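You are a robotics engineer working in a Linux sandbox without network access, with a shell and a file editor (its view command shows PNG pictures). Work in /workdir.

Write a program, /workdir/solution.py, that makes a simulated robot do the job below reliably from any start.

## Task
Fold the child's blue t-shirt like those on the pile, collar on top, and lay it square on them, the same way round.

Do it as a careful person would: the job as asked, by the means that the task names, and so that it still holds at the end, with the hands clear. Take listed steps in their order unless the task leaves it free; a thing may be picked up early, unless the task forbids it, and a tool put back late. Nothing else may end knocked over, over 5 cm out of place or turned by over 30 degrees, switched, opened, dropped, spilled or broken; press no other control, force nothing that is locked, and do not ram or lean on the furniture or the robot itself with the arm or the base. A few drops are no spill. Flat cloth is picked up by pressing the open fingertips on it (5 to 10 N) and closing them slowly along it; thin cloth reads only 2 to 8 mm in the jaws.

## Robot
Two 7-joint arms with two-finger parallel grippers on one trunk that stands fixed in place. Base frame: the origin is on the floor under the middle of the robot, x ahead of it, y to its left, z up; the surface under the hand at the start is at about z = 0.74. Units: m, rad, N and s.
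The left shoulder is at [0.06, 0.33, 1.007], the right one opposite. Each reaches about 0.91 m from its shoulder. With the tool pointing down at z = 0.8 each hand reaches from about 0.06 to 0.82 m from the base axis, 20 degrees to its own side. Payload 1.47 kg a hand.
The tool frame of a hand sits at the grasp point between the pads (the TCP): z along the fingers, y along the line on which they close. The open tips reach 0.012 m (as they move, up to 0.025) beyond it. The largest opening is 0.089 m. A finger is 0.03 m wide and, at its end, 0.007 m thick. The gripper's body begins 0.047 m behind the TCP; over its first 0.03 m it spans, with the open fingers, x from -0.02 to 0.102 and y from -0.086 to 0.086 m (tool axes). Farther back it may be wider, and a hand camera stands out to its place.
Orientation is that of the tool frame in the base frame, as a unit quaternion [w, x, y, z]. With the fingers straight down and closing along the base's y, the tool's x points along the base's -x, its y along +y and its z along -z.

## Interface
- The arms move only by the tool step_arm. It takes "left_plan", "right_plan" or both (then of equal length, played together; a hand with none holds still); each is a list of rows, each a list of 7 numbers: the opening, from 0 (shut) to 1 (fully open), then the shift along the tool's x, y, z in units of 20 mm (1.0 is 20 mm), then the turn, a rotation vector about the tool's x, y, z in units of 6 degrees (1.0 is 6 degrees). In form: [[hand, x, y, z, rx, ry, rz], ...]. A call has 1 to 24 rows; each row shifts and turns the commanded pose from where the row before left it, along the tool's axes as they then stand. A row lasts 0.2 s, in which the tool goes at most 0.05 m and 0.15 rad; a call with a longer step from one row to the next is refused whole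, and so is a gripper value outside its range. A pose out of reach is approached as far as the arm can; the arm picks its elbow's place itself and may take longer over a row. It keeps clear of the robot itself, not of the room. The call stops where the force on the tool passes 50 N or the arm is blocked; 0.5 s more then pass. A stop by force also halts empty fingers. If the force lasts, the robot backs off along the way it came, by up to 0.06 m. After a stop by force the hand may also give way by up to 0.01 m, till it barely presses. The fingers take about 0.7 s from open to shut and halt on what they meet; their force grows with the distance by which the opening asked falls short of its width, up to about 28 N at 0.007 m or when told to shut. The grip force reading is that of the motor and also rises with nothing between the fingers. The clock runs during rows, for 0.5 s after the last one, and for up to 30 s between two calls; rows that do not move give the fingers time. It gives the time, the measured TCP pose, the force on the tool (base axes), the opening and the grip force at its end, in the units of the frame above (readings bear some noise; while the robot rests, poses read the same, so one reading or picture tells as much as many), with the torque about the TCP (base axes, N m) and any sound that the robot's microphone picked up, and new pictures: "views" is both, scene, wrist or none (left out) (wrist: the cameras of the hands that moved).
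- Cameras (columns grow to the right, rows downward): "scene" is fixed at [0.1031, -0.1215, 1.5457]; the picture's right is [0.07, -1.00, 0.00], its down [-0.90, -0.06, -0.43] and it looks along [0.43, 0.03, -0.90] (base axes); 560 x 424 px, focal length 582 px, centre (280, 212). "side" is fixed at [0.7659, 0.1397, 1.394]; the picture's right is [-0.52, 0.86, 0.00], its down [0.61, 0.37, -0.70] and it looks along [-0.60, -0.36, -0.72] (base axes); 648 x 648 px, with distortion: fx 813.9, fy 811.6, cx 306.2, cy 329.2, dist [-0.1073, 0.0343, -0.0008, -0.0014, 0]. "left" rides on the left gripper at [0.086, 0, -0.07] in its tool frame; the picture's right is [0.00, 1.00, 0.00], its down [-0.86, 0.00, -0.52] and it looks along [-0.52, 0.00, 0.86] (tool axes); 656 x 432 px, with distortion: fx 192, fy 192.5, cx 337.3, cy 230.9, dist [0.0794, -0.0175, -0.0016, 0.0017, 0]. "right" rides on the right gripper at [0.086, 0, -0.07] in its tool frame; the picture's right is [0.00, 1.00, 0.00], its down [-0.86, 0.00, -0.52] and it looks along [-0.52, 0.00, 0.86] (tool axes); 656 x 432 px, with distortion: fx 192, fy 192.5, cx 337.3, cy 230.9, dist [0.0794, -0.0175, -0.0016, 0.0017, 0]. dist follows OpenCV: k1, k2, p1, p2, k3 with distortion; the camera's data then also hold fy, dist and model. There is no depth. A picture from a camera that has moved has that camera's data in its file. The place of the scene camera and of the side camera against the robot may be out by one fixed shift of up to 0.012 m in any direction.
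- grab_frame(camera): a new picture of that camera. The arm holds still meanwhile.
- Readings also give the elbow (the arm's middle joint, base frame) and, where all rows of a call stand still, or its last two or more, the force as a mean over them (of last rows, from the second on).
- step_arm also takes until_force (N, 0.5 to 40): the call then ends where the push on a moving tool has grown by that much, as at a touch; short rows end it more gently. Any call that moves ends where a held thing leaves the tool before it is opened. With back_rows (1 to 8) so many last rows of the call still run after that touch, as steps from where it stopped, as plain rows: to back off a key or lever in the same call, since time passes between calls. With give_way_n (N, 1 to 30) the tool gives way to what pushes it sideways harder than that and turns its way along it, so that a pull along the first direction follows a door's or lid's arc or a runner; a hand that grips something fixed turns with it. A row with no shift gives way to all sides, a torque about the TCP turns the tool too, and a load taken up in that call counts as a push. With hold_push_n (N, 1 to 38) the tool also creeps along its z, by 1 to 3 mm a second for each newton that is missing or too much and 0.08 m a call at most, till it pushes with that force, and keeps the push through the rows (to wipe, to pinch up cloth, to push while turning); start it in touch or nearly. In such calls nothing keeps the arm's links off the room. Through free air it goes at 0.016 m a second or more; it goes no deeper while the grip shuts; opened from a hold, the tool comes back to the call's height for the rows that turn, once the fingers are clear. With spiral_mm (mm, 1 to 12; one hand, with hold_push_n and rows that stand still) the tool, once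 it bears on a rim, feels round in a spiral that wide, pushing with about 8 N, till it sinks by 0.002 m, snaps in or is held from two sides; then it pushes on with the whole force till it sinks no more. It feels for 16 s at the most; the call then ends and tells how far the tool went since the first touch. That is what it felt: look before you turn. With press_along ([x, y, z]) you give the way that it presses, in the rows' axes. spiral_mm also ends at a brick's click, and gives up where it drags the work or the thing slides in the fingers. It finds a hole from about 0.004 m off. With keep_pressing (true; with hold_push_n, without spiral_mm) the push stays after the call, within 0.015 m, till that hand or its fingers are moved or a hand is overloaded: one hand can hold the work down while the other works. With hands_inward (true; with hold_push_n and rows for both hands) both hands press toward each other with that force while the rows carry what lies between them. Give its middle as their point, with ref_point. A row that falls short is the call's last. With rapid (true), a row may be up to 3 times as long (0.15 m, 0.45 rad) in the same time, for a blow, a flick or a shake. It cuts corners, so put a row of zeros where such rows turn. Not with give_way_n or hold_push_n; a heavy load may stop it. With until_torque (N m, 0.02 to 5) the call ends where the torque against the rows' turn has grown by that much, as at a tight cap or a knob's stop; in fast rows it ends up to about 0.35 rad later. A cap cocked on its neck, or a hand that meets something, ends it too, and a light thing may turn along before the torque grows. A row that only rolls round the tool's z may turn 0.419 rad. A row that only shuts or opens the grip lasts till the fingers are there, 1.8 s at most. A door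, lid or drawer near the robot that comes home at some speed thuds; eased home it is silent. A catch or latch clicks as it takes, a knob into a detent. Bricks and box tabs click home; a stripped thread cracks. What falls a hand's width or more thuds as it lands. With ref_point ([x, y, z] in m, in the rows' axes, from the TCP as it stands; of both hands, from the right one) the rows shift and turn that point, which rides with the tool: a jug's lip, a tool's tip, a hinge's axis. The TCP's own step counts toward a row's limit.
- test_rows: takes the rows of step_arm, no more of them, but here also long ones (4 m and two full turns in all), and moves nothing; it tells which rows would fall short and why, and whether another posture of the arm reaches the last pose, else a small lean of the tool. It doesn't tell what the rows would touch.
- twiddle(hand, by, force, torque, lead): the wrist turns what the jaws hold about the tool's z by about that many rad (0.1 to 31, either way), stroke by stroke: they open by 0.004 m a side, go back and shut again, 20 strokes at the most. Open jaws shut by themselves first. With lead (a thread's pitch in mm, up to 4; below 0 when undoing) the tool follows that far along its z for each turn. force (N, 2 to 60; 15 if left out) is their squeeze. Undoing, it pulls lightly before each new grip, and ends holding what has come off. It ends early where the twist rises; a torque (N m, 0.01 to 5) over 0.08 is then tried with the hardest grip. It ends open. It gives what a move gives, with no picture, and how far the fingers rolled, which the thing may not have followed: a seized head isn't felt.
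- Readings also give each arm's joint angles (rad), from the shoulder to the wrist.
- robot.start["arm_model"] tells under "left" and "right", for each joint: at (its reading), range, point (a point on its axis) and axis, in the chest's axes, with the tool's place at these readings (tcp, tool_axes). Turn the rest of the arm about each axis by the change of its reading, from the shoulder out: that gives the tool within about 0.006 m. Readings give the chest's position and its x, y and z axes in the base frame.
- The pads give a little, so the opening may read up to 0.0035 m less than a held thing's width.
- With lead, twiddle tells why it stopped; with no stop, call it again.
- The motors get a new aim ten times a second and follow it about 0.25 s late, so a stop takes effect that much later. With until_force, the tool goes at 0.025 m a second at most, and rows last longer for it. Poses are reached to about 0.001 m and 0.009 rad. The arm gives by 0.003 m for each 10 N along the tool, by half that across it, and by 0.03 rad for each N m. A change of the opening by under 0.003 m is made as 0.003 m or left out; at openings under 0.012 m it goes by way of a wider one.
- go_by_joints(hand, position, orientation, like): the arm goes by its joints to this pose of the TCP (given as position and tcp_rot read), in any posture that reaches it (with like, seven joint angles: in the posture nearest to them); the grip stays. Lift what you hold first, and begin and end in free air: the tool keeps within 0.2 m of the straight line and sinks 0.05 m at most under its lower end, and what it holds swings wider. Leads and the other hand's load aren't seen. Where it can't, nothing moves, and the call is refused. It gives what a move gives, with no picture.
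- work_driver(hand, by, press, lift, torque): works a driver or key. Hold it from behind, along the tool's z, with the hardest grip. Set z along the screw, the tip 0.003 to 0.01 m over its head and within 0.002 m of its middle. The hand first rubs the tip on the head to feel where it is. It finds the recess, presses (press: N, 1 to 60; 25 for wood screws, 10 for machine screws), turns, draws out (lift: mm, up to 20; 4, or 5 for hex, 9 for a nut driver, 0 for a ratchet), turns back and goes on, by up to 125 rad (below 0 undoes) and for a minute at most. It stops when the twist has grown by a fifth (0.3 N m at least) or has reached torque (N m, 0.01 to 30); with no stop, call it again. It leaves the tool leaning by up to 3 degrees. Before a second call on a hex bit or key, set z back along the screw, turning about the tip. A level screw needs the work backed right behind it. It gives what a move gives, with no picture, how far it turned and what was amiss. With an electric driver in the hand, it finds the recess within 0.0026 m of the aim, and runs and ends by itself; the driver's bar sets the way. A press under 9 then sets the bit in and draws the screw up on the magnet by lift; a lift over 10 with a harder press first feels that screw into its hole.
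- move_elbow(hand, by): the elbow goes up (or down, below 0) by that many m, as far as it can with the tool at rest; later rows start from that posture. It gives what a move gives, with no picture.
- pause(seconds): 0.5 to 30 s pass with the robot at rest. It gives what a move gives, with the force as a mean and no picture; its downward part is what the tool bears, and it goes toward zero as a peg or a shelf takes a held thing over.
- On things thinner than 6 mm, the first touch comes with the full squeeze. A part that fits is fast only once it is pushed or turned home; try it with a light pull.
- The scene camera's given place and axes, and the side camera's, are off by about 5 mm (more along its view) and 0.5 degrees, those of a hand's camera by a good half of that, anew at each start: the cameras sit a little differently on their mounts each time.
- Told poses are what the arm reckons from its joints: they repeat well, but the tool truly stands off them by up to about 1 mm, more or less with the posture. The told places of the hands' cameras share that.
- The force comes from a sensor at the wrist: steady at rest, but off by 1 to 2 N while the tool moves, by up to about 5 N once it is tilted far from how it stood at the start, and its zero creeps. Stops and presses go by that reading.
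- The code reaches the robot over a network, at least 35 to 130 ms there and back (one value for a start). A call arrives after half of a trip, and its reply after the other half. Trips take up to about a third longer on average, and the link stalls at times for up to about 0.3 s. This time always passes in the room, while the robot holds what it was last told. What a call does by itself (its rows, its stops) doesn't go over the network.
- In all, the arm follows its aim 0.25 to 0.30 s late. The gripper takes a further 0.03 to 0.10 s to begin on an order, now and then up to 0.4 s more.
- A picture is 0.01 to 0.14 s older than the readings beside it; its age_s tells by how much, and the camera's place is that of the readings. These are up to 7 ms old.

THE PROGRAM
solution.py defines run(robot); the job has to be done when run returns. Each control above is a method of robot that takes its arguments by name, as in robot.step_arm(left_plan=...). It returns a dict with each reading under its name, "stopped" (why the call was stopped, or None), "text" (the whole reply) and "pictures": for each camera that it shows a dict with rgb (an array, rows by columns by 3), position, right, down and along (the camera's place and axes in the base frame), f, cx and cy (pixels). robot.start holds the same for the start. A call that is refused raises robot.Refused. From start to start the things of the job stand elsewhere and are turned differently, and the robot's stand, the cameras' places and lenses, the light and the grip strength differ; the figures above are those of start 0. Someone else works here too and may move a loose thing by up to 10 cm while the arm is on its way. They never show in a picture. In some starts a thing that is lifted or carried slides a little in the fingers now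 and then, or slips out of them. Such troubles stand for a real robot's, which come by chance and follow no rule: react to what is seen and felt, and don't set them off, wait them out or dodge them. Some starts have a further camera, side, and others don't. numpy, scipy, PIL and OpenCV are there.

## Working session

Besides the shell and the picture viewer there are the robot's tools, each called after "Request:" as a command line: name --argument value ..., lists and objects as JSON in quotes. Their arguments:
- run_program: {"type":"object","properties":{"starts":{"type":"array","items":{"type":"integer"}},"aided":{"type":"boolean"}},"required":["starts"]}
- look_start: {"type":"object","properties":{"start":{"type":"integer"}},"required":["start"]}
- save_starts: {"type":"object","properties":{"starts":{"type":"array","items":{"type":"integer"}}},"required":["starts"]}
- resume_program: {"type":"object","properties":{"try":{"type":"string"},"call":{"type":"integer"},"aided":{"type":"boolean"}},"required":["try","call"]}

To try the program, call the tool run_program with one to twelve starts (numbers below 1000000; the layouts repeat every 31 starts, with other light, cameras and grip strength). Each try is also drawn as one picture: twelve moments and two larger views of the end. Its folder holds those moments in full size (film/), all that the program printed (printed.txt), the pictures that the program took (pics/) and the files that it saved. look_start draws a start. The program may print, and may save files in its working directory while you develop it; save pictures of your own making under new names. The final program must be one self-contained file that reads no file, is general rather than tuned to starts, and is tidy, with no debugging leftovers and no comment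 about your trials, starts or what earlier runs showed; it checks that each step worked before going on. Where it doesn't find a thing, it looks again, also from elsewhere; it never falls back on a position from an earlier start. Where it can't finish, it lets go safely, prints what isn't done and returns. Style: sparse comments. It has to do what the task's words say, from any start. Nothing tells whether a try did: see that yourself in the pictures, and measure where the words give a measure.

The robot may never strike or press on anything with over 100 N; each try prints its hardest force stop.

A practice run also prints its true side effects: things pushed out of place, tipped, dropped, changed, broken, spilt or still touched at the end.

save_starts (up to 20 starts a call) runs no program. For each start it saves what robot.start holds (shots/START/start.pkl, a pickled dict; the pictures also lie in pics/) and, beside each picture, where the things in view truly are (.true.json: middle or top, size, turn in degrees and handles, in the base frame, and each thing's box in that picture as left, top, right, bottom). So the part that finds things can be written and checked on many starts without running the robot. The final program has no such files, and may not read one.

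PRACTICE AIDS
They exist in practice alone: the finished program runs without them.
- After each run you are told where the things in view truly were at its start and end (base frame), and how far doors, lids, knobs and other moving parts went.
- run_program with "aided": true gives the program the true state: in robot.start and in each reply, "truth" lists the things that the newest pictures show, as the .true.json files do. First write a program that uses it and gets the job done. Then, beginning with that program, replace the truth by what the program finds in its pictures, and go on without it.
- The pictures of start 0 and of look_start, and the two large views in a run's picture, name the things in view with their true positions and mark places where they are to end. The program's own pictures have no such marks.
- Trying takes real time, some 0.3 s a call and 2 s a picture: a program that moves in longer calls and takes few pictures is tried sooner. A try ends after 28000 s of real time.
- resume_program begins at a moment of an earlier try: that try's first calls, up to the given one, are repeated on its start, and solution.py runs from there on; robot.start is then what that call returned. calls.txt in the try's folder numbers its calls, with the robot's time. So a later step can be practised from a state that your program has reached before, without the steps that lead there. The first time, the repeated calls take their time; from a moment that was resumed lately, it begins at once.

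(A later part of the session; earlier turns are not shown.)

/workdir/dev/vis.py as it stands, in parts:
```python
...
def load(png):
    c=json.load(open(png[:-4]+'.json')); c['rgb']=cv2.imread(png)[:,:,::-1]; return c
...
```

```bash
cd /workdir; ls; ls dev; wc -l dev/*.py; cat dev/core.py
```

```text
dev
out
pics
runs
shots
solution.py
start0
core.py
crop.py
e1.py
e10.py
e11.py
e2.py
e3.py
e4.py
e5.py
e6.py
e7.py
e8.py
e9.py
layouts.json
lib0.py
lib1.py
mont.py
overview.py
reach.py
rv.py
sheet.py
stats.py
t_survey.py
vis.py
  322 dev/core.py
   11 dev/crop.py
   23 dev/e1.py
   36 dev/e10.py
   28 dev/e11.py
   50 dev/e2.py
   55 dev/e3.py
   14 dev/e4.py
   10 dev/e5.py
    8 dev/e6.py
   35 dev/e7.py
   10 dev/e8.py
   28 dev/e9.py
   64 dev/lib0.py
  129 dev/lib1.py
   10 dev/mont.py
   13 dev/overview.py
   16 dev/reach.py
    9 dev/rv.py
   15 dev/sheet.py
   13 dev/stats.py
   13 dev/t_survey.py
   27 dev/vis.py
  939 total
"""Fold the t-shirt like those on the pile and lay it on them.

The shirt lies face down. Both sides are folded in, then the collar is brought down to the hem.
The packet is turned on the table, slid behind the pile and drawn onto it by its fold.
"""
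from dataclasses import dataclass, replace

import cv2
import numpy as np
from scipy.spatial import cKDTree
from scipy.spatial.transform import Rotation

SIDE = {'left': 1, 'right': -1}
TABLE = 0.74
JAW = 0.0888            # largest opening
TIP = 0.025             # shut fingertips beyond the TCP
WRIST, WRIST_OFFSET = 0.272, 0.076
REACH = (0.175, 0.622)  # shoulder to wrist, with the elbow neither shut nor straight
DOWN = np.diag([-1.0, 1.0, -1.0])
DEG = np.pi / 180

# Half of the shirt's pattern: u from the hem to the collar, v from the centre line.
HEM, SLEEVE = np.array([0, 0.166]), np.array([0.345, 0.252])
NECKLINE = [(0.44, 0.052), (0.429, 0.028), (0.426, 0)]
OPEN_SIDE = [(0, 0), HEM, (0.262, 0.166), (0.245, 0.203), SLEEVE, (0.402, 0.135)] + NECKLINE
FOLDED_SIDE = [(0, 0), (0, 0.0945), (0.421, 0.0945)] + NECKLINE
PACKET_SIDE = [(-0.1145, 0), (-0.1145, 0.0945), (0.0955, 0.0945), (0.1145, 0.052), (0.1035, 0.028), (0.1005, 0)]

CELL = 0.002
ORIGIN = np.array([0.13, -0.80])
GRID = np.stack(np.meshgrid(np.arange(450), np.arange(720), indexing='ij'), -1) * CELL + ORIGIN


class Trouble(Exception):
    pass


def unit(angle):
    return np.array([np.cos(angle), np.sin(angle)])


def across(v):
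    return np.array([-v[1], v[0]])


def wrap(angle):
    return (angle + np.pi) % (2 * np.pi) - np.pi


def pattern(left, right):
    return np.vstack([np.array(left, float), np.array(right, float)[-2:0:-1] * [1, -1]])


@dataclass
class Shape:
    """An outline placed on the table."""
    outline: np.ndarray
    origin: np.ndarray
    angle: float
    scale: np.ndarray
    height: float

    @property
    def u(self):
        return unit(self.angle)

    @property
    def v(self):
        return across(self.u)

    @property
    def size(self):
        return np.ptp(self.outline, axis=0) * self.scale

    @property
    def middle(self):
        return self.place((self.outline.min(0) + self.outline.max(0)) / 2)

    def place(self, points):
        return self.origin + (np.asarray(points) * self.scale) @ np.array([self.u, self.v])

    def local(self, points):
        return (points - self.origin) @ np.array([self.u, self.v]).T

    def border(self):
        """Points along the outline and their outward normals."""
        corners = self.place(self.outline)
        points, normals = [], []
        for a, b in zip(corners, np.roll(corners, -1, 0)):
            n = max(1, int(np.linalg.norm(b - a) / CELL))
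            points.append(a + np.outer((np.arange(n) + 0.5) / n, b - a))
            normals.append(np.tile(across(b - a) / np.linalg.norm(b - a), (n, 1)))
        return np.vstack(points), np.vstack(normals)


# ---------------------------------------------------------------- arms

def pose(xy, z, yaw, lean=(0, 0), opening=JAW):
    """Fingertip place, yaw, the way the wrist leans off the vertical (rad), opening."""
    return np.array([xy[0], xy[1], z, yaw, lean[0], lean[1], opening], float)


def shifted(p, xy=(0, 0), z=0.0, opening=None):
    return pose(p[:2] + xy, p[2] + z, p[3], p[4:6], p[6] if opening is None else opening)


def tool_axes(p):
    return (Rotation.from_rotvec([-p[5], p[4], 0]) * Rotation.from_rotvec([0, 0, p[3]])).as_matrix() @ DOWN


class Arms:
    def __init__(self, robot):
        self.robot, self.reading = robot, robot.start
        chest, axes = np.array(robot.start['chest position']), np.array(robot.start['chest axes'])
        model = robot.start.get('arm_model')
        self.shoulder = {h: chest + np.array(model[h]['point'][0] if model else [0.06, 0.33 * SIDE[h], 0]) @ axes for h in SIDE}
        self.opening = {h: self.width(h) for h in SIDE}

    def width(self, hand):
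        return self.reading[hand + '_grip_width']

    def tool(self, hand):
        w, x, y, z = self.reading[hand + '_tcp_rot']
        return np.array(self.reading[hand + '_position']), Rotation.from_quat([x, y, z, w]).as_matrix()

    def pose(self, hand):
        tcp, axes = self.tool(hand)
        tip = tcp + TIP * axes[:, 2]
        lean = -axes[:2, 2] / np.sinc(np.arccos(np.clip(-axes[2, 2], -1, 1)) / np.pi)
        upright = Rotation.from_rotvec([lean[1], -lean[0], 0]).as_matrix() @ axes @ DOWN
        out = tip - self.shoulder[hand]
        # The last joint tells which full turn the wrist is in.
        rough = SIDE[hand] * (self.reading[hand + '_joint angles'][6] + np.pi) + np.arctan2(out[1], out[0])
        yaw = rough + wrap(np.arctan2(upright[1, 0], upright[0, 0]) - rough)
        return pose(tip, tip[2], yaw, lean, self.opening[hand])

    def stretch(self, hand, p):
        axis = tool_axes(p)[:, 2]
        d = p[:3] - WRIST * axis - self.shoulder[hand]
        return np.hypot(d @ axis, np.linalg.norm(np.cross(d, axis)) - WRIST_OFFSET)

    def within_reach(self, hand, p, level=False):
        """The pose, leaned as little as the reach asks; level keeps both fingertips equally high."""
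        way = unit(p[3]) if level else p[:2] - self.shoulder[hand][:2]
        for extra in sorted(range(-30, 31), key=abs):
            q = p.copy()
            q[4:6] += extra * DEG * way / np.linalg.norm(way)
            if REACH[0] <= self.stretch(hand, q) <= REACH[1]:
                return q
        raise Trouble(f'the {hand} hand cannot reach {np.round(p[:3], 2)}')

    def rows(self, hand, path):
        tcp, axes = self.tool(hand)
        rows = []
        for p in path:
            new_axes = tool_axes(p)
            new_tcp = p[:3] - TIP * new_axes[:, 2]
            turn = Rotation.from_matrix(axes.T @ new_axes).as_rotvec()
            rows.append(np.r_[np.clip(p[6] / JAW, 0, 1), axes.T @ (new_tcp - tcp) / 0.02, turn / (6 * DEG)].tolist())
            tcp, axes = new_tcp, new_axes
        return rows

    def play(self, plans, **options):
        self.reading = self.robot.step_arm(**{h + '_plan': rows for h, rows in plans.items()}, **options)
        self.opening.update({h: rows[-1][0] * JAW for h, rows in plans.items()})
        if self.reading['stopped']:
            raise Trouble(f"the move was stopped ({self.reading['stopped']})")

    def move(self, ways, step=0.04, level=False, **options):
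        """Take each hand through its pose or list of poses, all hands in step."""
        ways = {h: [self.pose(h)] + [self.within_reach(h, p, level) for p in np.atleast_2d(w)] for h, w in ways.items()}
        paths = {h: [] for h in ways}
        for leg in zip(*(np.diff(w, axis=0) for w in ways.values()), *(w[:-1] for w in ways.values())):
            changes, starts = leg[:len(ways)], leg[len(ways):]
            n = max(1, *(int(np.ceil(max(np.linalg.norm(d[:3]) / step, np.linalg.norm(d[3:6]) / 0.125))) for d in changes))
            for h, p, d in zip(ways, starts, changes):
                paths[h] += [p + d * k / n for k in range(1, n + 1)]
        plans = {h: self.rows(h, path) for h, path in paths.items()}
        for i in range(0, len(next(iter(plans.values()))), 24):
            self.play({h: rows[i:i + 24] for h, rows in plans.items()}, **options)
        for h, w in ways.items():
            miss = self.pose(h) - w[-1]
            if np.linalg.norm(miss[:2 if options else 3]) > 0.015 or np.linalg.norm(miss[3:6]) > 0.15:
                raise Trouble(f'the {h} hand fell short of its aim')

    def press(self, hands, force):
        for _ in range(4):
            self.play({h: [[self.opening[h] / JAW] + [0] * 6] * 4 for h in hands}, hold_push_n=force)
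            if all(self.reading[h + '_force'][2] > 0.5 * force for h in hands):
                return
        raise Trouble('the fingers found nothing to press on')

    def rise(self, hands, z):
        now = {h: self.pose(h) for h in hands}
        self.move({h: shifted(p, z=max(0, z - p[2])) for h, p in now.items()})

    def spheres(self):
        """Balls that cover both hands, to tell what they hide from a camera."""
        for hand in SIDE:
            tcp, axes = self.tool(hand)
            y = self.width(hand) / 2
            balls = [(x, s * (y + dy), z, r) for s in (1, -1) for x in (-0.009, 0.009)
                     for dy, z, r in ((0.003, 0.016, 0.012), (0.005, 0.004, 0.013), (0.008, -0.01, 0.016),
                                      (0.014, -0.025, 0.021), (0.018, -0.042, 0.026))]
            balls += [(0, s, -0.075, 0.042) for s in (-0.04, -0.02, 0, 0.02, 0.04)]
            balls += [(0, 0, z, 0.062) for z in (-0.12, -0.16, -0.2, -0.25)] + [(0.09, 0, -0.075, 0.04)]
            for *centre, radius in balls:
                yield tcp + axes @ centre, radius

    def picture(self, hand):
        return dict(self.robot.grab_frame(camera=hand)['pictures'][hand], hidden=list(self.spheres()))


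# ---------------------------------------------------------------- seeing

def top_view(pic, height):
    """The picture laid on the grid at that height, and how well it shows each cell (0: not at all)."""
    rays = (np.dstack([GRID, np.full(GRID.shape[:2], height)]) - pic['position']).astype(np.float32)
    rays /= np.linalg.norm(rays, axis=2, keepdims=True)
    depth = np.maximum(rays @ np.float32(pic['along']), 0.05)
    x, y = rays @ np.float32(pic['right']) / depth, rays @ np.float32(pic['down']) / depth
    k1, k2, p1, p2, k3 = pic.get('dist', [0] * 5)
    r2 = x * x + y * y
    radial = 1 + r2 * (k1 + r2 * (k2 + r2 * k3))
    col = pic['f'] * (x * radial + 2 * p1 * x * y + p2 * (r2 + 2 * x * x)) + pic['cx']
    row = pic.get('fy', pic['f']) * (y * radial + p1 * (r2 + 2 * y * y) + 2 * p2 * x * y) + pic['cy']
    rows, cols = pic['rgb'].shape[:2]
    seen = (r2 < 3.2) & (col > 2) & (col < cols - 3) & (row > 2) & (row < rows - 3) & (rays[..., 2] < -0.4)
    for centre, radius in pic['hidden']:
        d = np.float32(centre - pic['position'])
        if d @ d > radius ** 2:
            seen &= rays @ d < np.sqrt(d @ d - radius ** 2)
    rgb = cv2.remap(np.float32(pic['rgb']), np.float32(col), np.float32(row), cv2.INTER_LINEAR)
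    return rgb, seen * rays[..., 2] ** 8


class View:
    """Where the pictures show blue cloth, taken to lie at one height."""

    def __init__(self, pictures, height):
        total, weight = 0, 0
        for pic in pictures:
            rgb, w = top_view(pic, height)
            rgb = cv2.GaussianBlur(rgb, (0, 0), 0.7)
            blue = (rgb[..., 2] - rgb[..., 0]) / (rgb[..., 2] + rgb[..., 0] + 20)
            cloth = blue[(blue > 0.13) & (w > 0)]
            total = total + w * (blue - (np.median(cloth) - 0.14 if cloth.size > 200 else 0.13))
            weight = weight + w
        self.seen = weight > 0
        blobs = cv2.morphologyEx(np.uint8(total > 0), cv2.MORPH_OPEN, np.ones((3, 3)))
        contours = [c for c in cv2.findContours(blobs, cv2.RETR_EXTERNAL, cv2.CHAIN_APPROX_NONE)[0] if len(c) > 40]
        self.cloth = cv2.drawContours(np.zeros_like(blobs), contours, -1, 1, -1) > 0
        rim = cv2.morphologyEx(np.uint8(self.cloth), cv2.MORPH_GRADIENT, cv2.getStructuringElement(cv2.MORPH_CROSS, (3, 3)))
        self.edge = GRID[(rim & cv2.erode(np.uint8(self.seen), np.ones((5, 5)))) > 0]

    def shows(self, points):
        i, j = np.clip(np.round((points - ORIGIN) / CELL).astype(int), 0, np.array(self.seen.shape) - 1).T
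        return self.seen[i, j]

    def search(self, shape, radius, turn):
        """The shape's best rough place within that distance and angle of where it is."""
        coarse, half = 3 * CELL, int(np.abs(shape.outline - shape.outline.mean(0)).max() * 1.5 / (3 * CELL)) + 5
        image = np.pad(np.where(self.cloth, 1, -1 * self.seen).astype(np.float32)[::3, ::3], half)
        places = GRID[::3, ::3]
        too_far = np.linalg.norm(places - shape.middle, axis=2) > radius
        best, best_score = shape, -np.inf
        for angle in shape.angle + np.arange(-turn, turn + 1e-6, 5 * DEG):
            turned = replace(shape, angle=angle)
            corners = np.int32(np.round((turned.place(shape.outline) - turned.middle) / coarse))[:, ::-1] + half
            inside = cv2.fillPoly(np.zeros((2 * half + 1,) * 2, np.float32), [corners], 1)
            score = cv2.matchTemplate(image, 2 * inside - cv2.dilate(inside, np.ones((9, 9))), cv2.TM_CCORR)
            score[too_far] = -np.inf
            if score.max() > best_score:
                best_score = score.max()
                best = replace(turned, origin=turned.origin - turned.middle + places.reshape(-1, 2)[score.argmax()])
        return best

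    def fit(self, shape, free=5, near=None, radius=None):
        """Draw the shape onto the cloth's edge: by shifting (free=2), also turning (3), also scaling (5)."""
        edge = self.edge if near is None else self.edge[np.linalg.norm(self.edge - near, axis=1) < radius]
        for slack in (0.015, 0.015, 0.01, 0.01, 0.006, 0.006, 0.004, 0.004, 0.004) if len(edge) else ():
            points, normals = shape.border()
            distance, i = cKDTree(points).query(edge)
            p, n = points[i], normals[i]
            arm = p - shape.origin
            slopes = np.c_[n, n[:, 1] * arm[:, 0] - n[:, 0] * arm[:, 1],
                           (n @ shape.u) * (arm @ shape.u), (n @ shape.v) * (arm @ shape.v)][:, :free]
            weighted = slopes.T * (distance < 3 * slack) / (1 + (distance / slack) ** 2)
            damping = np.diag([2, 2, 0.05, 0.05, 0.05][:free])
            d = np.r_[np.linalg.solve(weighted @ slopes + damping, weighted @ np.sum((edge - p) * n, axis=1)), [0] * 3]
            shape = replace(shape, origin=shape.origin + d[:2], angle=shape.angle + d[2], scale=shape.scale * (1 + d[3:5]))
        return shape

    def misfit(self, shape, near=None, radius=None):
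        """How far the cloth's edge is from each point of the shape's outline that is in view."""
        points = shape.border()[0]
        keep = np.all([self.shows(points + d) for d in ((0.008, 0), (-0.008, 0), (0, 0.008), (0, -0.008))], axis=0)
        if near is not None:
            keep &= np.linalg.norm(points - near, axis=1) < radius
        if keep.sum() < (20 if near is not None else 0.6 * len(points)) or not len(self.edge):
            return np.ones(1)
        return cKDTree(self.edge).query(points[keep])[0]

    def find(self, shape, radius, turn, free=5):
        found = self.fit(self.search(shape, radius, turn), free)
        return found if self.matches(found) and np.abs(found.scale - 1).max() < 0.2 else None

    def matches(self, shape, near=None, radius=None):
        return np.percentile(self.misfit(shape, near, radius), 85) < 0.012


def pile_height(pictures, pile):
    """The height at which two pictures of the pile's top agree best."""
    inner = np.all(np.abs(pile.local(GRID)) < 0.4 * pile.size, axis=2)

    def agreement(height):
        (a, seen_a), (b, seen_b) = (top_view(p, height) for p in pictures)
        both = inner & (seen_a * seen_b > 0)
        return np.corrcoef(a[both, 0], b[both, 0])[0, 1] if both.sum() > 100 else -1

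    rough = max(TABLE + np.arange(0.01, 0.11, 0.012), key=agreement)
    return max(rough + np.arange(-0.006, 0.007, 0.003), key=agreement)
```

```bash
cd /workdir; cat dev/lib1.py; cat dev/t_survey.py
```

```text
Z=np.array([0,0,1.0])
TIP=0.025
def frame(b):
    t=[t for t in b.r.start['truth'] if 'neck' in t][0]
    c=np.array(t['own_corners']); o=(c[0]+c[1])/2; u=np.array(t['neck'])-o; u[2]=0; u/=np.linalg.norm(u); o[2]=0
    return o,u,np.cross(Z,u)
def lean(n,t):
    # wrist leans towards n by t: the finger on that side is the lower one
    return Rv(np.cross(Z,n)*t)
def at(tip,R): return np.asarray(tip,float)-R[:,2]*TIP
def tipof(b,h):
    p,R=b.pose(h); return p+R[:,2]*TIP
def pinch(b,specs,W=0.030,push=6,z=0.748,N=7):
    g=W/0.0888
    b.go('low',step=0.03,**{h:(at(np.r_[(p+n*W/2)[:2],z],R),R,g) for h,(p,n,R) in specs.items()})
    b.step('press',hold_push_n=push,**{h+'_plan':[[g,0,0,0,0,0,0]]*4 for h in specs})
    plans={}
    for h,(p,n,R) in specs.items():
        d=R.T@(-n)*(W-0.004)/2/N/0.02
        plans[h+'_plan']=[[float(g*(1-(k+1)/N)),float(d[0]),float(d[1]),float(d[2]),0,0,0] for k in range(N)]+[[0,0,0,0,0,0,0]]
    b.step('close',hold_push_n=push,**plans)
def side_fold(b,o,u,v,s,near,far,half=0.093,pics=True):
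    yaw=np.arctan2(u[1],u[0])+np.pi
    P=lambda a,c: o+u*a+v*s*c
    W=0.030; t0=rad(6)
    ca=rad(10)
    n1=v*s; p1=P(0.018,0.166-0.021); F1=down(yaw)
    n2=v*s*np.cos(ca)+u*np.sin(ca); p2=P(0.344,0.252)-n2*0.023; F2=down(yaw-s*ca)
    specs={near:(p1,n1,lean(n1,t0)@F1),far:(p2,n2,lean(n2,t0)@F2)}; flat={near:F1,far:F2}
    b.go('above',**{h:(at(np.r_[(p+n*W/2)[:2],0.80],R),R,W/0.0888) for h,(p,n,R) in specs.items()})
    pinch(b,specs,W)
    if pics: b.snap(near,far)
    ways={}; ends={}
    for h,(p,n,R) in specs.items():
        q=tipof(b,h); a=(q-o)@u; r=(q-o)@v*s-half
        e=np.cross(Z,n); w=[]
        for th in np.linspace(0,np.pi,13)[1:]:
            k=th/np.pi
            Rr=Rv(u*s*th)@Rv(-e*np.sign(e@u)*s*(th+t0*(1-k)))@flat[h]
            hgt=0.8*r*np.sin(th)+0.008*k+0.002
            tip=P(a,half+r*np.cos(th)+0.018*k)+Z*(q[2]+hgt)
            w.append((at(tip,Rr),Rr,0))
        ways[h]=w
    b.go('fold',**ways)
    if pics: b.snap(near,far)
    b.go('open',**{h:[(w[-1][0]-v*s*0.004,None,0.12),(w[-1][0]-v*s*0.012,None,0.24),(w[-1][0]-v*s*0.024,None,0.24),(w[-1][0]-v*s*0.036+Z*0.003,None,0.24),(w[-1][0]-v*s*0.045+Z*0.02,None,0.24),(w[-1][0]-v*s*0.045+Z*0.06,None,0.24)] for h,w in ways.items()})
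    if pics: b.snap(near,far)
def turn_to(b,targets,ntag=''):
    # targets: hand -> (pos, yaw0, yaw1, grip)
    n=int(max(abs(t[2]-t[1]) for t in targets.values())/1.5)+1
    ways={}
    for h,(p,a0,a1,g) in targets.items():
        p0=b.pose(h)[0]; ways[h]=[(p0+(np.array(p)-p0)*k/n,down(a0+(a1-a0)*k/n),g) for k in range(1,n+1)]
    b.go(ntag,turn=0.14,**ways)
def cross_fold(b,o,u,v,dirn,edge,line,vv=0.066,bite=0.028,t0=rad(9),t1=rad(10),loss=0.025,zend=0.016,hk=0.75,sweep=0.035,pw=1.0):
    # dirn=+1: hem goes to collar; -1: collar goes to hem
    yaw=np.arctan2(u[1],u[0]); n=-dirn*u; W=bite+0.008
    flat={'left':lean(v,rad(3))@down(yaw+rad(270)),'right':lean(-v,rad(3))@down(yaw-rad(270))}
    specs={h:(o+u*edge+v*s*vv-n*bite,n,lean(n,t0)@flat[h]) for h,s in (('left',1),('right',-1))}
    b.go('above',**{h:(at(np.r_[(p+n*W/2)[:2],0.79],R),R,W/0.0888) for h,(p,n_,R) in specs.items()})
    pinch(b,specs,W,z=0.752,N=8)
    b.snap('left','right')
    ways={}
    for h in specs:
        q=tipof(b,h); r=abs((q-o)@u-line); c=(q-o)@v; w=[]
        for th in np.linspace(0,np.pi,15)[1:]:
            k=th/np.pi; R=lean(n,t0*(1-k)-t1*k)@flat[h]
            w.append((at(o+u*line+v*c+n*(r*np.sign(np.cos(th))*abs(np.cos(th))**pw+loss*k)+Z*(q[2]+hk*r*abs(np.sin(th))**pw+zend*k),R),R,0))
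        ways[h]=w
    b.go('fold1',step=0.045,**{h:w[:7] for h,w in ways.items()})
    b.snap('left','right','scene')
    b.go('fold1',step=0.045,**{h:w[7:10] for h,w in ways.items()})
    b.snap('left','right')
    b.go('fold2',step=0.045,**{h:w[10:] for h,w in ways.items()})
    b.snap('left','right')
    b.go('open',**{h:[(w[-1][0]-n*0.004,None,0.15),(w[-1][0]-n*0.012,None,0.3),(w[-1][0]-n*0.024,None,0.3),(w[-1][0]-n*sweep+Z*0.003,None,0.3),(w[-1][0]-n*(sweep+0.008)+Z*0.02,None,0.3),(w[-1][0]-n*(sweep+0.008)+Z*0.06,None,0.3)] for h,w in ways.items()})
    b.snap('left','right')
def ext(W): return 0.012+np.sqrt(0.055**2-(0.0355-(0.0889-W)/2)**2)-0.042
def lookat(cam,target,up=Z):
    # tool pose whose camera is at cam and looks at target, a little above the fingers
    a=np.array(target,float)-cam; a/=np.linalg.norm(a)
    r=np.cross(a,up); r/=np.linalg.norm(r); d=np.cross(a,r)
    C=np.stack([r,d,a],1)@Rv([-rad(15),0,0])
    T=np.array([[0,1,0],[-0.857,0,-0.515],[-0.515,0,0.857]]).T
    R=C@T.T; U,_,V=np.linalg.svd(R); R=U@V
    return np.array(cam)-R@np.array([0.086,0,-0.07]),R
def scoop(b,h,edge,d,F,t=rad(35),W=0.055,under=0.022,pics=()):
    n=-d; R=lean(n,t)@F
    c=lean(n,t)@n   # towards the lower finger
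    def tcp(low,w): return low-c*(w/2+0.007)-R[:,2]*ext(w)
    g=W/0.0888
    p=np.array(edge,float)+n*0.018
    b.go('above',**{h:(tcp(np.r_[p[:2],0.79],W),R,g)})
    b.go('low',**{h:(tcp(np.r_[p[:2],0.746],W),R,g)})
    b.go('touch',step=0.003,until_force=2.5,**{h:(tcp(np.r_[p[:2],0.734],W),R,g)})
    low=b.pose(h)[0]+c*(W/2+0.007)+R[:,2]*ext(W); print('table',low)
    low[2]+=0.0005
    b.snap(*pics)
    low=low+d*0.018
    w=[(tcp(low,W),R,g)]
    for k in np.linspace(0,1,8)[1:]:
        ww=W+(0.02-W)*k; w.append((tcp(low+d*(under+0.006)*k,ww),R,ww/0.0888))
    b.go('slide',step=0.01,**{h:w})
    b.snap(*pics)
    low=low+d*(under+0.006)
    b.go('shut',**{h:[(tcp(low+Z*0.003,0.015),R,0.12),(tcp(low+Z*0.006,0.012),R,0.0),(tcp(low+Z*0.008,0.012),R,0.0),(tcp(low+Z*0.008,0.012),R,0.0)]})
    b.snap(*pics)
def brief(b):
    for t in b.last.get('truth',[]):
        if 'neck' in t: print('   T',t['centre'],'sl',t['own_corners'],'cor',[c[:2] for c in t['corners']],'top',t['top_z'],'neck',t['neck'])
        elif 'folded' in t['name']: print('   P',t['centre'],t['yaw'])
def rub(b,h,c0,c1,a0,a1,push=5,z=0.762,g=1.0,then=()):
    b.go('above',**{h:(np.r_[c0[:2],z+0.06],down(a0),g)})
    b.go('low',**{h:(np.r_[c0[:2],z],down(a0),g)})
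    b.step('press',hold_push_n=push,**{h+'_plan':[[g,0,0,0,0,0,0]]*5})
    p=b.pose(h)[0]; n=int(abs(a1-a0)/1.0)+1
    b.go('rub',step=0.025,turn=0.12,hold_push_n=push,**{h:[(np.r_[(c0+(c1-c0)*k/n)[:2],p[2]],down(a0+(a1-a0)*k/n),g) for k in range(1,n+1)]+[(np.r_[c[:2],p[2]],) for c in then]})
    b.go('off',**{h:(b.pose(h)[0]+Z*0.09,)})

def shirt(b):
    b.step('',right_plan=[[b.grip['right'],0,0,0,0,0,0]],views='both'); brief(b)
    t=[t for t in b.last['truth'] if 'neck' in t][0]
    c=np.array(t['corners'])[:,:2]; (cx,cy),(w,h),a=cv2.minAreaRect((c*1000).astype(np.float32))
    c=np.array([cx,cy])/1000; d=np.array(t['neck'][:2])-c; th=np.arctan2(d[1],d[0])
    k=int(round((th-rad(a))/(np.pi/2))); a=rad(a)+k*np.pi/2
    L,Wd=((w,h) if k%2==0 else (h,w))
    print('   packet',c.round(3),'ang %.1f L %.0f W %.0f'%(np.degrees(a),L,Wd))
    return np.r_[c,0],a,L/1000,Wd/1000
def axes(a): return np.array([np.cos(a),np.sin(a),0]),np.array([-np.sin(a),np.cos(a),0])
import pickle
def run(robot):
    a=Arms(robot); out={}
    a.move({'left':pose((0.53,0.17),1.10,np.pi),'right':pose((0.47,-0.2),1.10,-np.pi)})
    out['survey']=[a.picture(h) for h in SIDE]
    th={}
    for t in robot.start['truth']: th[(t['name'],t['centre'][2])]=t
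    out['truth']=list(th.values())
    p=max((t for t in th.values() if 'folded' in t['name']),key=lambda t:t['centre'][2]); c=np.array(p['centre'][:2])
    out['pile']=[]
    for d in (0.06,-0.06):
        a.move({'right':pose(c+(0,d),1.0,-np.pi)}); out['pile'].append(a.picture('right'))
    pickle.dump(out,open('survey.pkl','wb'))
```

```bash
cd /workdir; cat dev/lib0.py; echo ------; cat dev/e11.py; echo -----; cat dev/e10.py
```

```text
import time, json
import numpy as np, cv2
from scipy.spatial.transform import Rotation as Rot

HANDS=('left','right')
DOWN=np.diag([-1.0,1.0,-1.0])
def Rz(a): return Rot.from_rotvec([0,0,a]).as_matrix()
def Rv(v): return Rot.from_rotvec(v).as_matrix()
def down(yaw=0.0): return Rz(yaw)@DOWN
rad=np.radians
class Bot:
    def __init__(s,robot):
        s.r=robot; s.last=robot.start; s.n=0; s.t0=time.time()
        s.grip={h:(lambda w: 0.0 if w<0.015 else min(1.0,w/0.0888))(robot.start[h+'_grip_width']) for h in HANDS}
    def pose(s,h):
        w,x,y,z=s.last[h+'_tcp_rot']
        return np.array(s.last[h+'_position'],float),Rot.from_quat([x,y,z,w]).as_matrix()
    def log(s,tag='',hands=HANDS):
        r=s.last
        for h in hands:
            print('[%s] t=%.1f'%(tag,r['t']),h[0],np.round(r[h+'_position'],3).tolist(),'F',r[h+'_force'],'w',r[h+'_grip_width'],'q',np.round(r[h+'_joint angles'],1).tolist(),r['stopped'] or '')
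        extra=[l[:150] for l in r['text'].split('\n') if not l.startswith(('t:','left_','right_','chest','truth','pictures')) and 'joints allow' not in l]
        if extra: print('      >>',extra)
    def step(s,tag='',**kw):
        s.last=s.r.step_arm(**kw)
        for h in HANDS:
            if kw.get(h+'_plan'): s.grip[h]=kw[h+'_plan'][-1][0]
        if tag: s.log(tag,[h for h in HANDS if kw.get(h+'_plan')])
        return s.last
    def rows(s,h,path,start=None):
        p,R=start or s.pose(h); out=[]
        for q,Q,g in path:
            out.append([float(g)]+list(R.T@(q-p)/0.02)+list(Rot.from_matrix(R.T@Q).as_rotvec()/rad(6)))
            p,R=q,Q
        return [[float(v) for v in r] for r in out]
    def interp(s,ways,step=0.04,turn=0.12):
        cur={h:(*s.pose(h),s.grip[h]) for h in ways}; paths={h:[] for h in ways}
        for i in range(len(next(iter(ways.values())))):
            n=1; tg={}
            for h in ways:
                w=ways[h][i]; p,R,g=cur[h]
                tg[h]=(np.array(w[0],float),R if len(w)<2 or w[1] is None else w[1],g if len(w)<3 else w[2])
                n=max(n,int(np.ceil(np.linalg.norm(tg[h][0]-p)/step-1e-6)),int(np.ceil(Rot.from_matrix(R.T@tg[h][1]).magnitude()/turn-1e-6)))
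            for h in ways:
                p,R,g=cur[h]; q,Q,G=tg[h]; rv=Rot.from_matrix(R.T@Q).as_rotvec()
                for k in range(1,n+1): paths[h].append((p+(q-p)*k/n,R@Rv(rv*k/n),g+(G-g)*k/n))
                cur[h]=tg[h]
        return paths
    def go(s,tag='go',step=0.04,turn=0.12,left=None,right=None,**kw):
        ways={h:(w if isinstance(w,list) else [w]) for h,w in (('left',left),('right',right)) if w is not None}
        paths=s.interp(ways,step,turn)
        rows={h:s.rows(h,paths[h]) for h in paths}
        n=len(next(iter(rows.values())))
        for i in range(0,n,24):
            s.step(tag,**{h+'_plan':rows[h][i:i+24] for h in rows},**kw)
            if s.last['stopped']: break
        return s.last
    def snap(s,*cams):
        out=[]
        for c in cams:
            r=s.r.grab_frame(camera=c); out.append(r['pictures'][c])
        return out
    def truth(s):
        for t in s.last.get('truth',[]): print('   T',json.dumps(t))
------
def run(robot):
    b=Bot(robot)
    b.go('',left=([0.45,0.25,1.0],down(rad(270)),1))
    pc=np.array([0.458,-0.428,0]); pa=rad(15); pu,pv=axes(pa)
    c=np.array([0.332,0.055,0]); a=np.pi
    turn_to(b,{'right':(c+Z*0.88,-rad(270),-rad(90),1),'left':([0.42,0.3,1.0],rad(270),rad(90),1)})
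    off=0.025
    st=pc+pu*(0.27-off)
    rub(b,'right',c-axes(a)[0]*off,st+pv*0.25,a-rad(270),pa-rad(270),then=[st])
    b.go('',right=([0.6,-0.45,0.98],),left=lookat(np.array([0.46,0.03,0.99]),[0.55,-0.38,0.77]))
    c,a,L,Wd=shirt(b); u,v=axes(a)
    F=down(a-rad(270)); n=-u; R=lean(n,rad(10))@F; bite=0.035; W=0.047
    p=c-u*(L/2-bite)
    b.go('above',right=(at(np.r_[(p+n*W/2)[:2],0.83],R),R,W/0.0888))
    pinch(b,{'right':(p,n,R)},W,z=0.750,N=8)
    b.snap('left','right')
    q=tipof(b,'right'); q[2]=0
    e=pc-pu*(0.11-0.035)
    R=lean(-pu,rad(30))@down(pa-rad(270))
    d=(e-q)
    b.go('lift',step=0.02,right=(at(q+d*0.05+Z*0.82,R),R,0)); b.snap('left')
    for k,z in ((0.3,0.825),(0.5,0.81),(0.75,0.797)):
        b.go('pull',step=0.02,right=(at(q+d*k+Z*z,R),R,0)); b.snap('left')
    b.go('pull',step=0.02,right=(at(e+Z*0.792,R),R,0)); b.snap('left','right')
    p=b.pose('right')[0]
    b.go('open',right=[(p-pu*0.004,None,0.25),(p-pu*0.012,None,0.45),(p-pu*0.024+Z*0.01,None,0.45),(p-pu*0.036+Z*0.03,None,0.45),(p-pu*0.04+Z*0.09,None,0.45)])
    b.go('look',right=(pc+np.array([0,0.05,0.97]),down(pa-rad(270)),1))
    shirt(b); b.snap('left')
-----
def run(robot):
    b=Bot(robot)
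    shirt(b)
    turn_to(b,{'left':([0.5,0.3,0.95],np.pi,rad(270),0.4),'right':([0.45,0.0,0.9],-np.pi,-rad(270),1)})
    rub(b,'right',np.array([0.47,0.0555]),np.array([0.51,0.0155]),-rad(270),-rad(270),z=0.76)
    b.go('',right=([0.55,-0.15,0.95],None,1)); shirt(b)
    o=np.array([0.2805,0.0155,0]); u=np.array([1.0,0,0]); v=np.cross(Z,u)
    b.go('',left=([0.6,0.14,0.86],None,0.4),right=([0.6,-0.11,0.86],None,0.4))
    cross_fold(b,o,u,v,-1,0.428,0.183,loss=0.028,bite=0.028,hk=0.95,pw=1.7,zend=0.010)
    b.go('up',left=([0.45,0.3,1.0],None,1),right=([0.37,-0.15,0.95],None,1))
    c,a,L,Wd=shirt(b)
    pc=np.array([0.458,-0.428,0]); pa=rad(15); pu,pv=axes(pa)
    turn_to(b,{'right':(c+Z*0.88,-rad(270),-rad(90),1),'left':([0.5,0.3,1.0],rad(270),rad(90),1)})
    b.go('',left=lookat(np.array([0.60,0.25,0.98]),[0.6,-0.35,0.77]))
    a=a%(2*np.pi); off=0.02
    st=pc+pu*(0.28-off)
    rub(b,'right',c-axes(a)[0]*off,st+pv*0.25,a-rad(270),pa-rad(270),then=[st])
    b.go('',right=([0.6,-0.45,0.98],),left=lookat(np.array([0.55,0.03,0.95]),[0.58,-0.38,0.77]))
    c,a,L,Wd=shirt(b); u,v=axes(a)
    F=down(a-rad(270)); n=-u; R=lean(n,rad(10))@F; bite=0.035; W=0.047
    p=c-u*(L/2-bite)
    b.go('above',right=(at(np.r_[(p+n*W/2)[:2],0.83],R),R,W/0.0888))
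    pinch(b,{'right':(p,n,R)},W,z=0.750,N=8)
    b.snap('left','right')
    q=tipof(b,'right'); q[2]=0
    e=pc-pu*(0.11-0.035)
    R=lean(-pu,rad(30))@down(pa-rad(270))
    d=(e-q)
    b.go('lift',step=0.02,right=(at(q+d*0.05+Z*0.82,R),R,0)); b.snap('left')
    for k,z in ((0.3,0.825),(0.5,0.81),(0.75,0.797)):
        b.go('pull',step=0.02,right=(at(q+d*k+Z*z,R),R,0)); b.snap('left')
    b.go('pull',step=0.02,right=(at(e+Z*0.792,R),R,0)); b.snap('left','right')
    p=b.pose('right')[0]
    b.go('open',right=[(p-pu*0.004,None,0.25),(p-pu*0.012,None,0.45),(p-pu*0.024+Z*0.01,None,0.45),(p-pu*0.036+Z*0.03,None,0.45),(p-pu*0.04+Z*0.09,None,0.45)])
    b.go('look',right=(pc+np.array([0,0.05,0.97]),down(pa-rad(270)),1))
    shirt(b); b.snap('left')
```

```bash
cd /workdir; cat dev/sheet.py dev/crop.py dev/rv.py dev/vis.py; ls runs; python -c "
import pickle
d=pickle.load(open('runs/017_start13/survey.pkl','rb'))
for t in d['truth']: print(t)
print({k:(v if k not in('rgb','hidden') else '...') for k,v in d['survey'][0].items()})
"
```

```text
import sys, glob, cv2, numpy as np, os
# sheet.py run pattern [cols] [scale] [from] [to]
run=sys.argv[1]; pat=sys.argv[2]; cols=int(sys.argv[3]) if len(sys.argv)>3 else 3; sc=float(sys.argv[4]) if len(sys.argv)>4 else 0.8
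a=int(sys.argv[5]) if len(sys.argv)>5 else 1; b=int(sys.argv[6]) if len(sys.argv)>6 else 9999
run=glob.glob(f'/workdir/runs/{run}*')[0]
fs=sorted(f for p in pat.split(',') for f in glob.glob(f'{run}/pics/*{p}.png'))
fs=[f for f in fs if a<=int(os.path.basename(f).split('_')[0])<=b]
W,H=int(656*sc),int(432*sc); ims=[]
for f in fs:
    im=cv2.imread(f); k=min(W/im.shape[1],H/im.shape[0]); im=cv2.resize(im,None,fx=k,fy=k,interpolation=cv2.INTER_AREA)
    o=np.zeros((H,W,3),np.uint8); o[:min(H,im.shape[0]),:min(W,im.shape[1])]=im[:H,:W]
    cv2.putText(o,os.path.basename(f)[:-4],(4,16),0,0.55,(0,0,255),2); ims.append(o)
while len(ims)%cols: ims.append(ims[0]*0)
cv2.imwrite('/workdir/out/sheet.png',np.vstack([np.hstack(ims[i:i+cols]) for i in range(0,len(ims),cols)]))
print(len(fs))
import sys, glob, cv2, numpy as np
# crop.py run cols k  name:x:y:w:h ...
run=glob.glob(f'/workdir/runs/{sys.argv[1]}*')[0]; cols=int(sys.argv[2]); W,H=int(sys.argv[3]),int(sys.argv[4]); ims=[]
for a in sys.argv[5:]:
    n,x,y,w=a.split(':'); x,y,w=int(x),int(y),int(w); h=w*H//W
    im=cv2.imread(sorted(glob.glob(f'{run}/pics/{n}*.png'))[0])
    im=cv2.copyMakeBorder(im,300,300,300,300,cv2.BORDER_CONSTANT)[300+y-h//2:300+y+h//2,300+x-w//2:300+x+w//2]
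    im=cv2.resize(im,(W,H),interpolation=cv2.INTER_CUBIC); im=(255*(im/255.)**0.7).astype(np.uint8)
    cv2.putText(im,n,(4,16),0,0.55,(0,0,255),2); ims.append(im)
while len(ims)%cols: ims.append(ims[0]*0)
cv2.imwrite('/workdir/out/z.png',np.vstack([np.hstack(ims[i:i+cols]) for i in range(0,len(ims),cols)]))
import sys, glob; sys.path.insert(0,'/workdir/dev')
from vis import *
# rv.py run z x0 x1 y0 y1 res pic [pic...]
run=glob.glob(f'/workdir/runs/{sys.argv[1]}*')[0]; z,x0,x1,y0,y1,res=map(float,sys.argv[2:8])
ims=[]
for p in sys.argv[8:]:
    f=sorted(glob.glob(f'{run}/pics/*{p}.png'))[-1]
    im=rect(load(f),z,x0,x1,y0,y1,res); ims.append(np.clip(255*(im/255.)**0.8,0,255).astype(np.uint8))
cv2.imwrite('/workdir/out/r.png',np.hstack(ims))
import numpy as np, cv2, json, pickle
def project(cam,P):
    d=np.asarray(P,float)-np.asarray(cam['position'])
    z=d@np.asarray(cam['along']); zz=np.where(z>1e-3,z,np.nan)
    x=d@np.asarray(cam['right'])/zz; y=d@np.asarray(cam['down'])/zz
    if cam.get('dist') is not None:
        k1,k2,p1,p2,k3=cam['dist']; r2=x*x+y*y
        r2=np.where(r2<4.5,r2,np.nan)
        g=1+k1*r2+k2*r2*r2+k3*r2**3
        x,y=x*g+2*p1*x*y+p2*(r2+2*x*x), y*g+p1*(r2+2*y*y)+2*p2*x*y
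    return np.stack([cam['f']*x+cam['cx'],cam.get('fy',cam['f'])*y+cam['cy']],-1)
def rect(cam,z=0.742,x0=0.1,x1=0.85,y0=-0.75,y1=0.5,res=0.001,grid=True):
    xs=np.arange(x1,x0,-res); ys=np.arange(y1,y0,-res)
    X,Y=np.meshgrid(xs,ys,indexing='ij')
    uv=np.nan_to_num(project(cam,np.stack([X,Y,X*0+z],-1)),nan=-10).astype(np.float32)
    im=cv2.remap(np.ascontiguousarray(cam['rgb'][:,:,::-1]),uv[...,0],uv[...,1],cv2.INTER_CUBIC)
    if grid:
        for x in np.arange(np.ceil(x0*20)/20,x1,0.05):
            r=int(round((x1-x)/res)); cv2.putText(im,'%.2f'%x,(0,r),0,0.35,(0,0,255),1)
            for y in np.arange(np.ceil(y0*20)/20,y1,0.05):
                c=int(round((y1-y)/res)); cv2.circle(im,(c,r),1,(0,0,255),-1)
        for y in np.arange(np.ceil(y0*20)/20,y1,0.05):
            cv2.putText(im,'%.2f'%y,(int((y1-y)/res)-12,10),0,0.33,(0,0,255),1)
    return im
def load(png):
    c=json.load(open(png[:-4]+'.json')); c['rgb']=cv2.imread(png)[:,:,::-1]; return c
def start(s): return pickle.load(open(f'/workdir/shots/{s}/start.pkl','rb'))
003_start12
004_start12
005_start12
006_start12
007_start12
008_start12
008_start4
009_start12
010_start12
011_start12
012_start12
013_start12
014_start12
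015_start12
017_start13
017_start18
017_start2
017_start25
{'name': 'small blue t-shirt', 'centre': [0.531, 0.145, 0.742], 'corners': [[0.275, 0.02, 0.742], [0.601, -0.123, 0.743], [0.687, 0.374, 0.743], [0.331, 0.349, 0.742]], 'top_z': 0.748, 'own_corners': [[0.275, 0.02, 0.742], [0.331, 0.349, 0.742], [0.687, 0.374, 0.743], [0.601, -0.123, 0.743]], 'lies_open': 1.0, 'neck': [0.731, 0.111, 0.742]}
{'name': 'folded blue t-shirt', 'centre': [0.523, -0.287, 0.771], 'size': [0.189, 0.229, 0.021], 'yaw': -107.0, 'tilt': 0, 'foot_top_z': [0.761, 0.782]}
{'name': 'folded blue t-shirt', 'centre': [0.532, -0.286, 0.75], 'size': [0.189, 0.229, 0.021], 'yaw': -109.0, 'tilt': 0, 'foot_top_z': [0.738, 0.762]}
{'position': array([0.6169, 0.1698, 1.1952]), 'right': array([ 3.3e-03, -1.0e+00,  8.0e-04]), 'down': array([-0.8544, -0.0023,  0.5196]), 'along': array([-0.5196, -0.0024, -0.8544]), 'f': 192.0, 'cx': 337.3, 'cy': 230.9, 'fy': 192.5, 'dist': array([ 0.0794, -0.0175, -0.0016,  0.0017,  0.    ]), 'model': 'radial', 'age_s': 0.032, 'rgb': '...', 'hidden': '...'}
```

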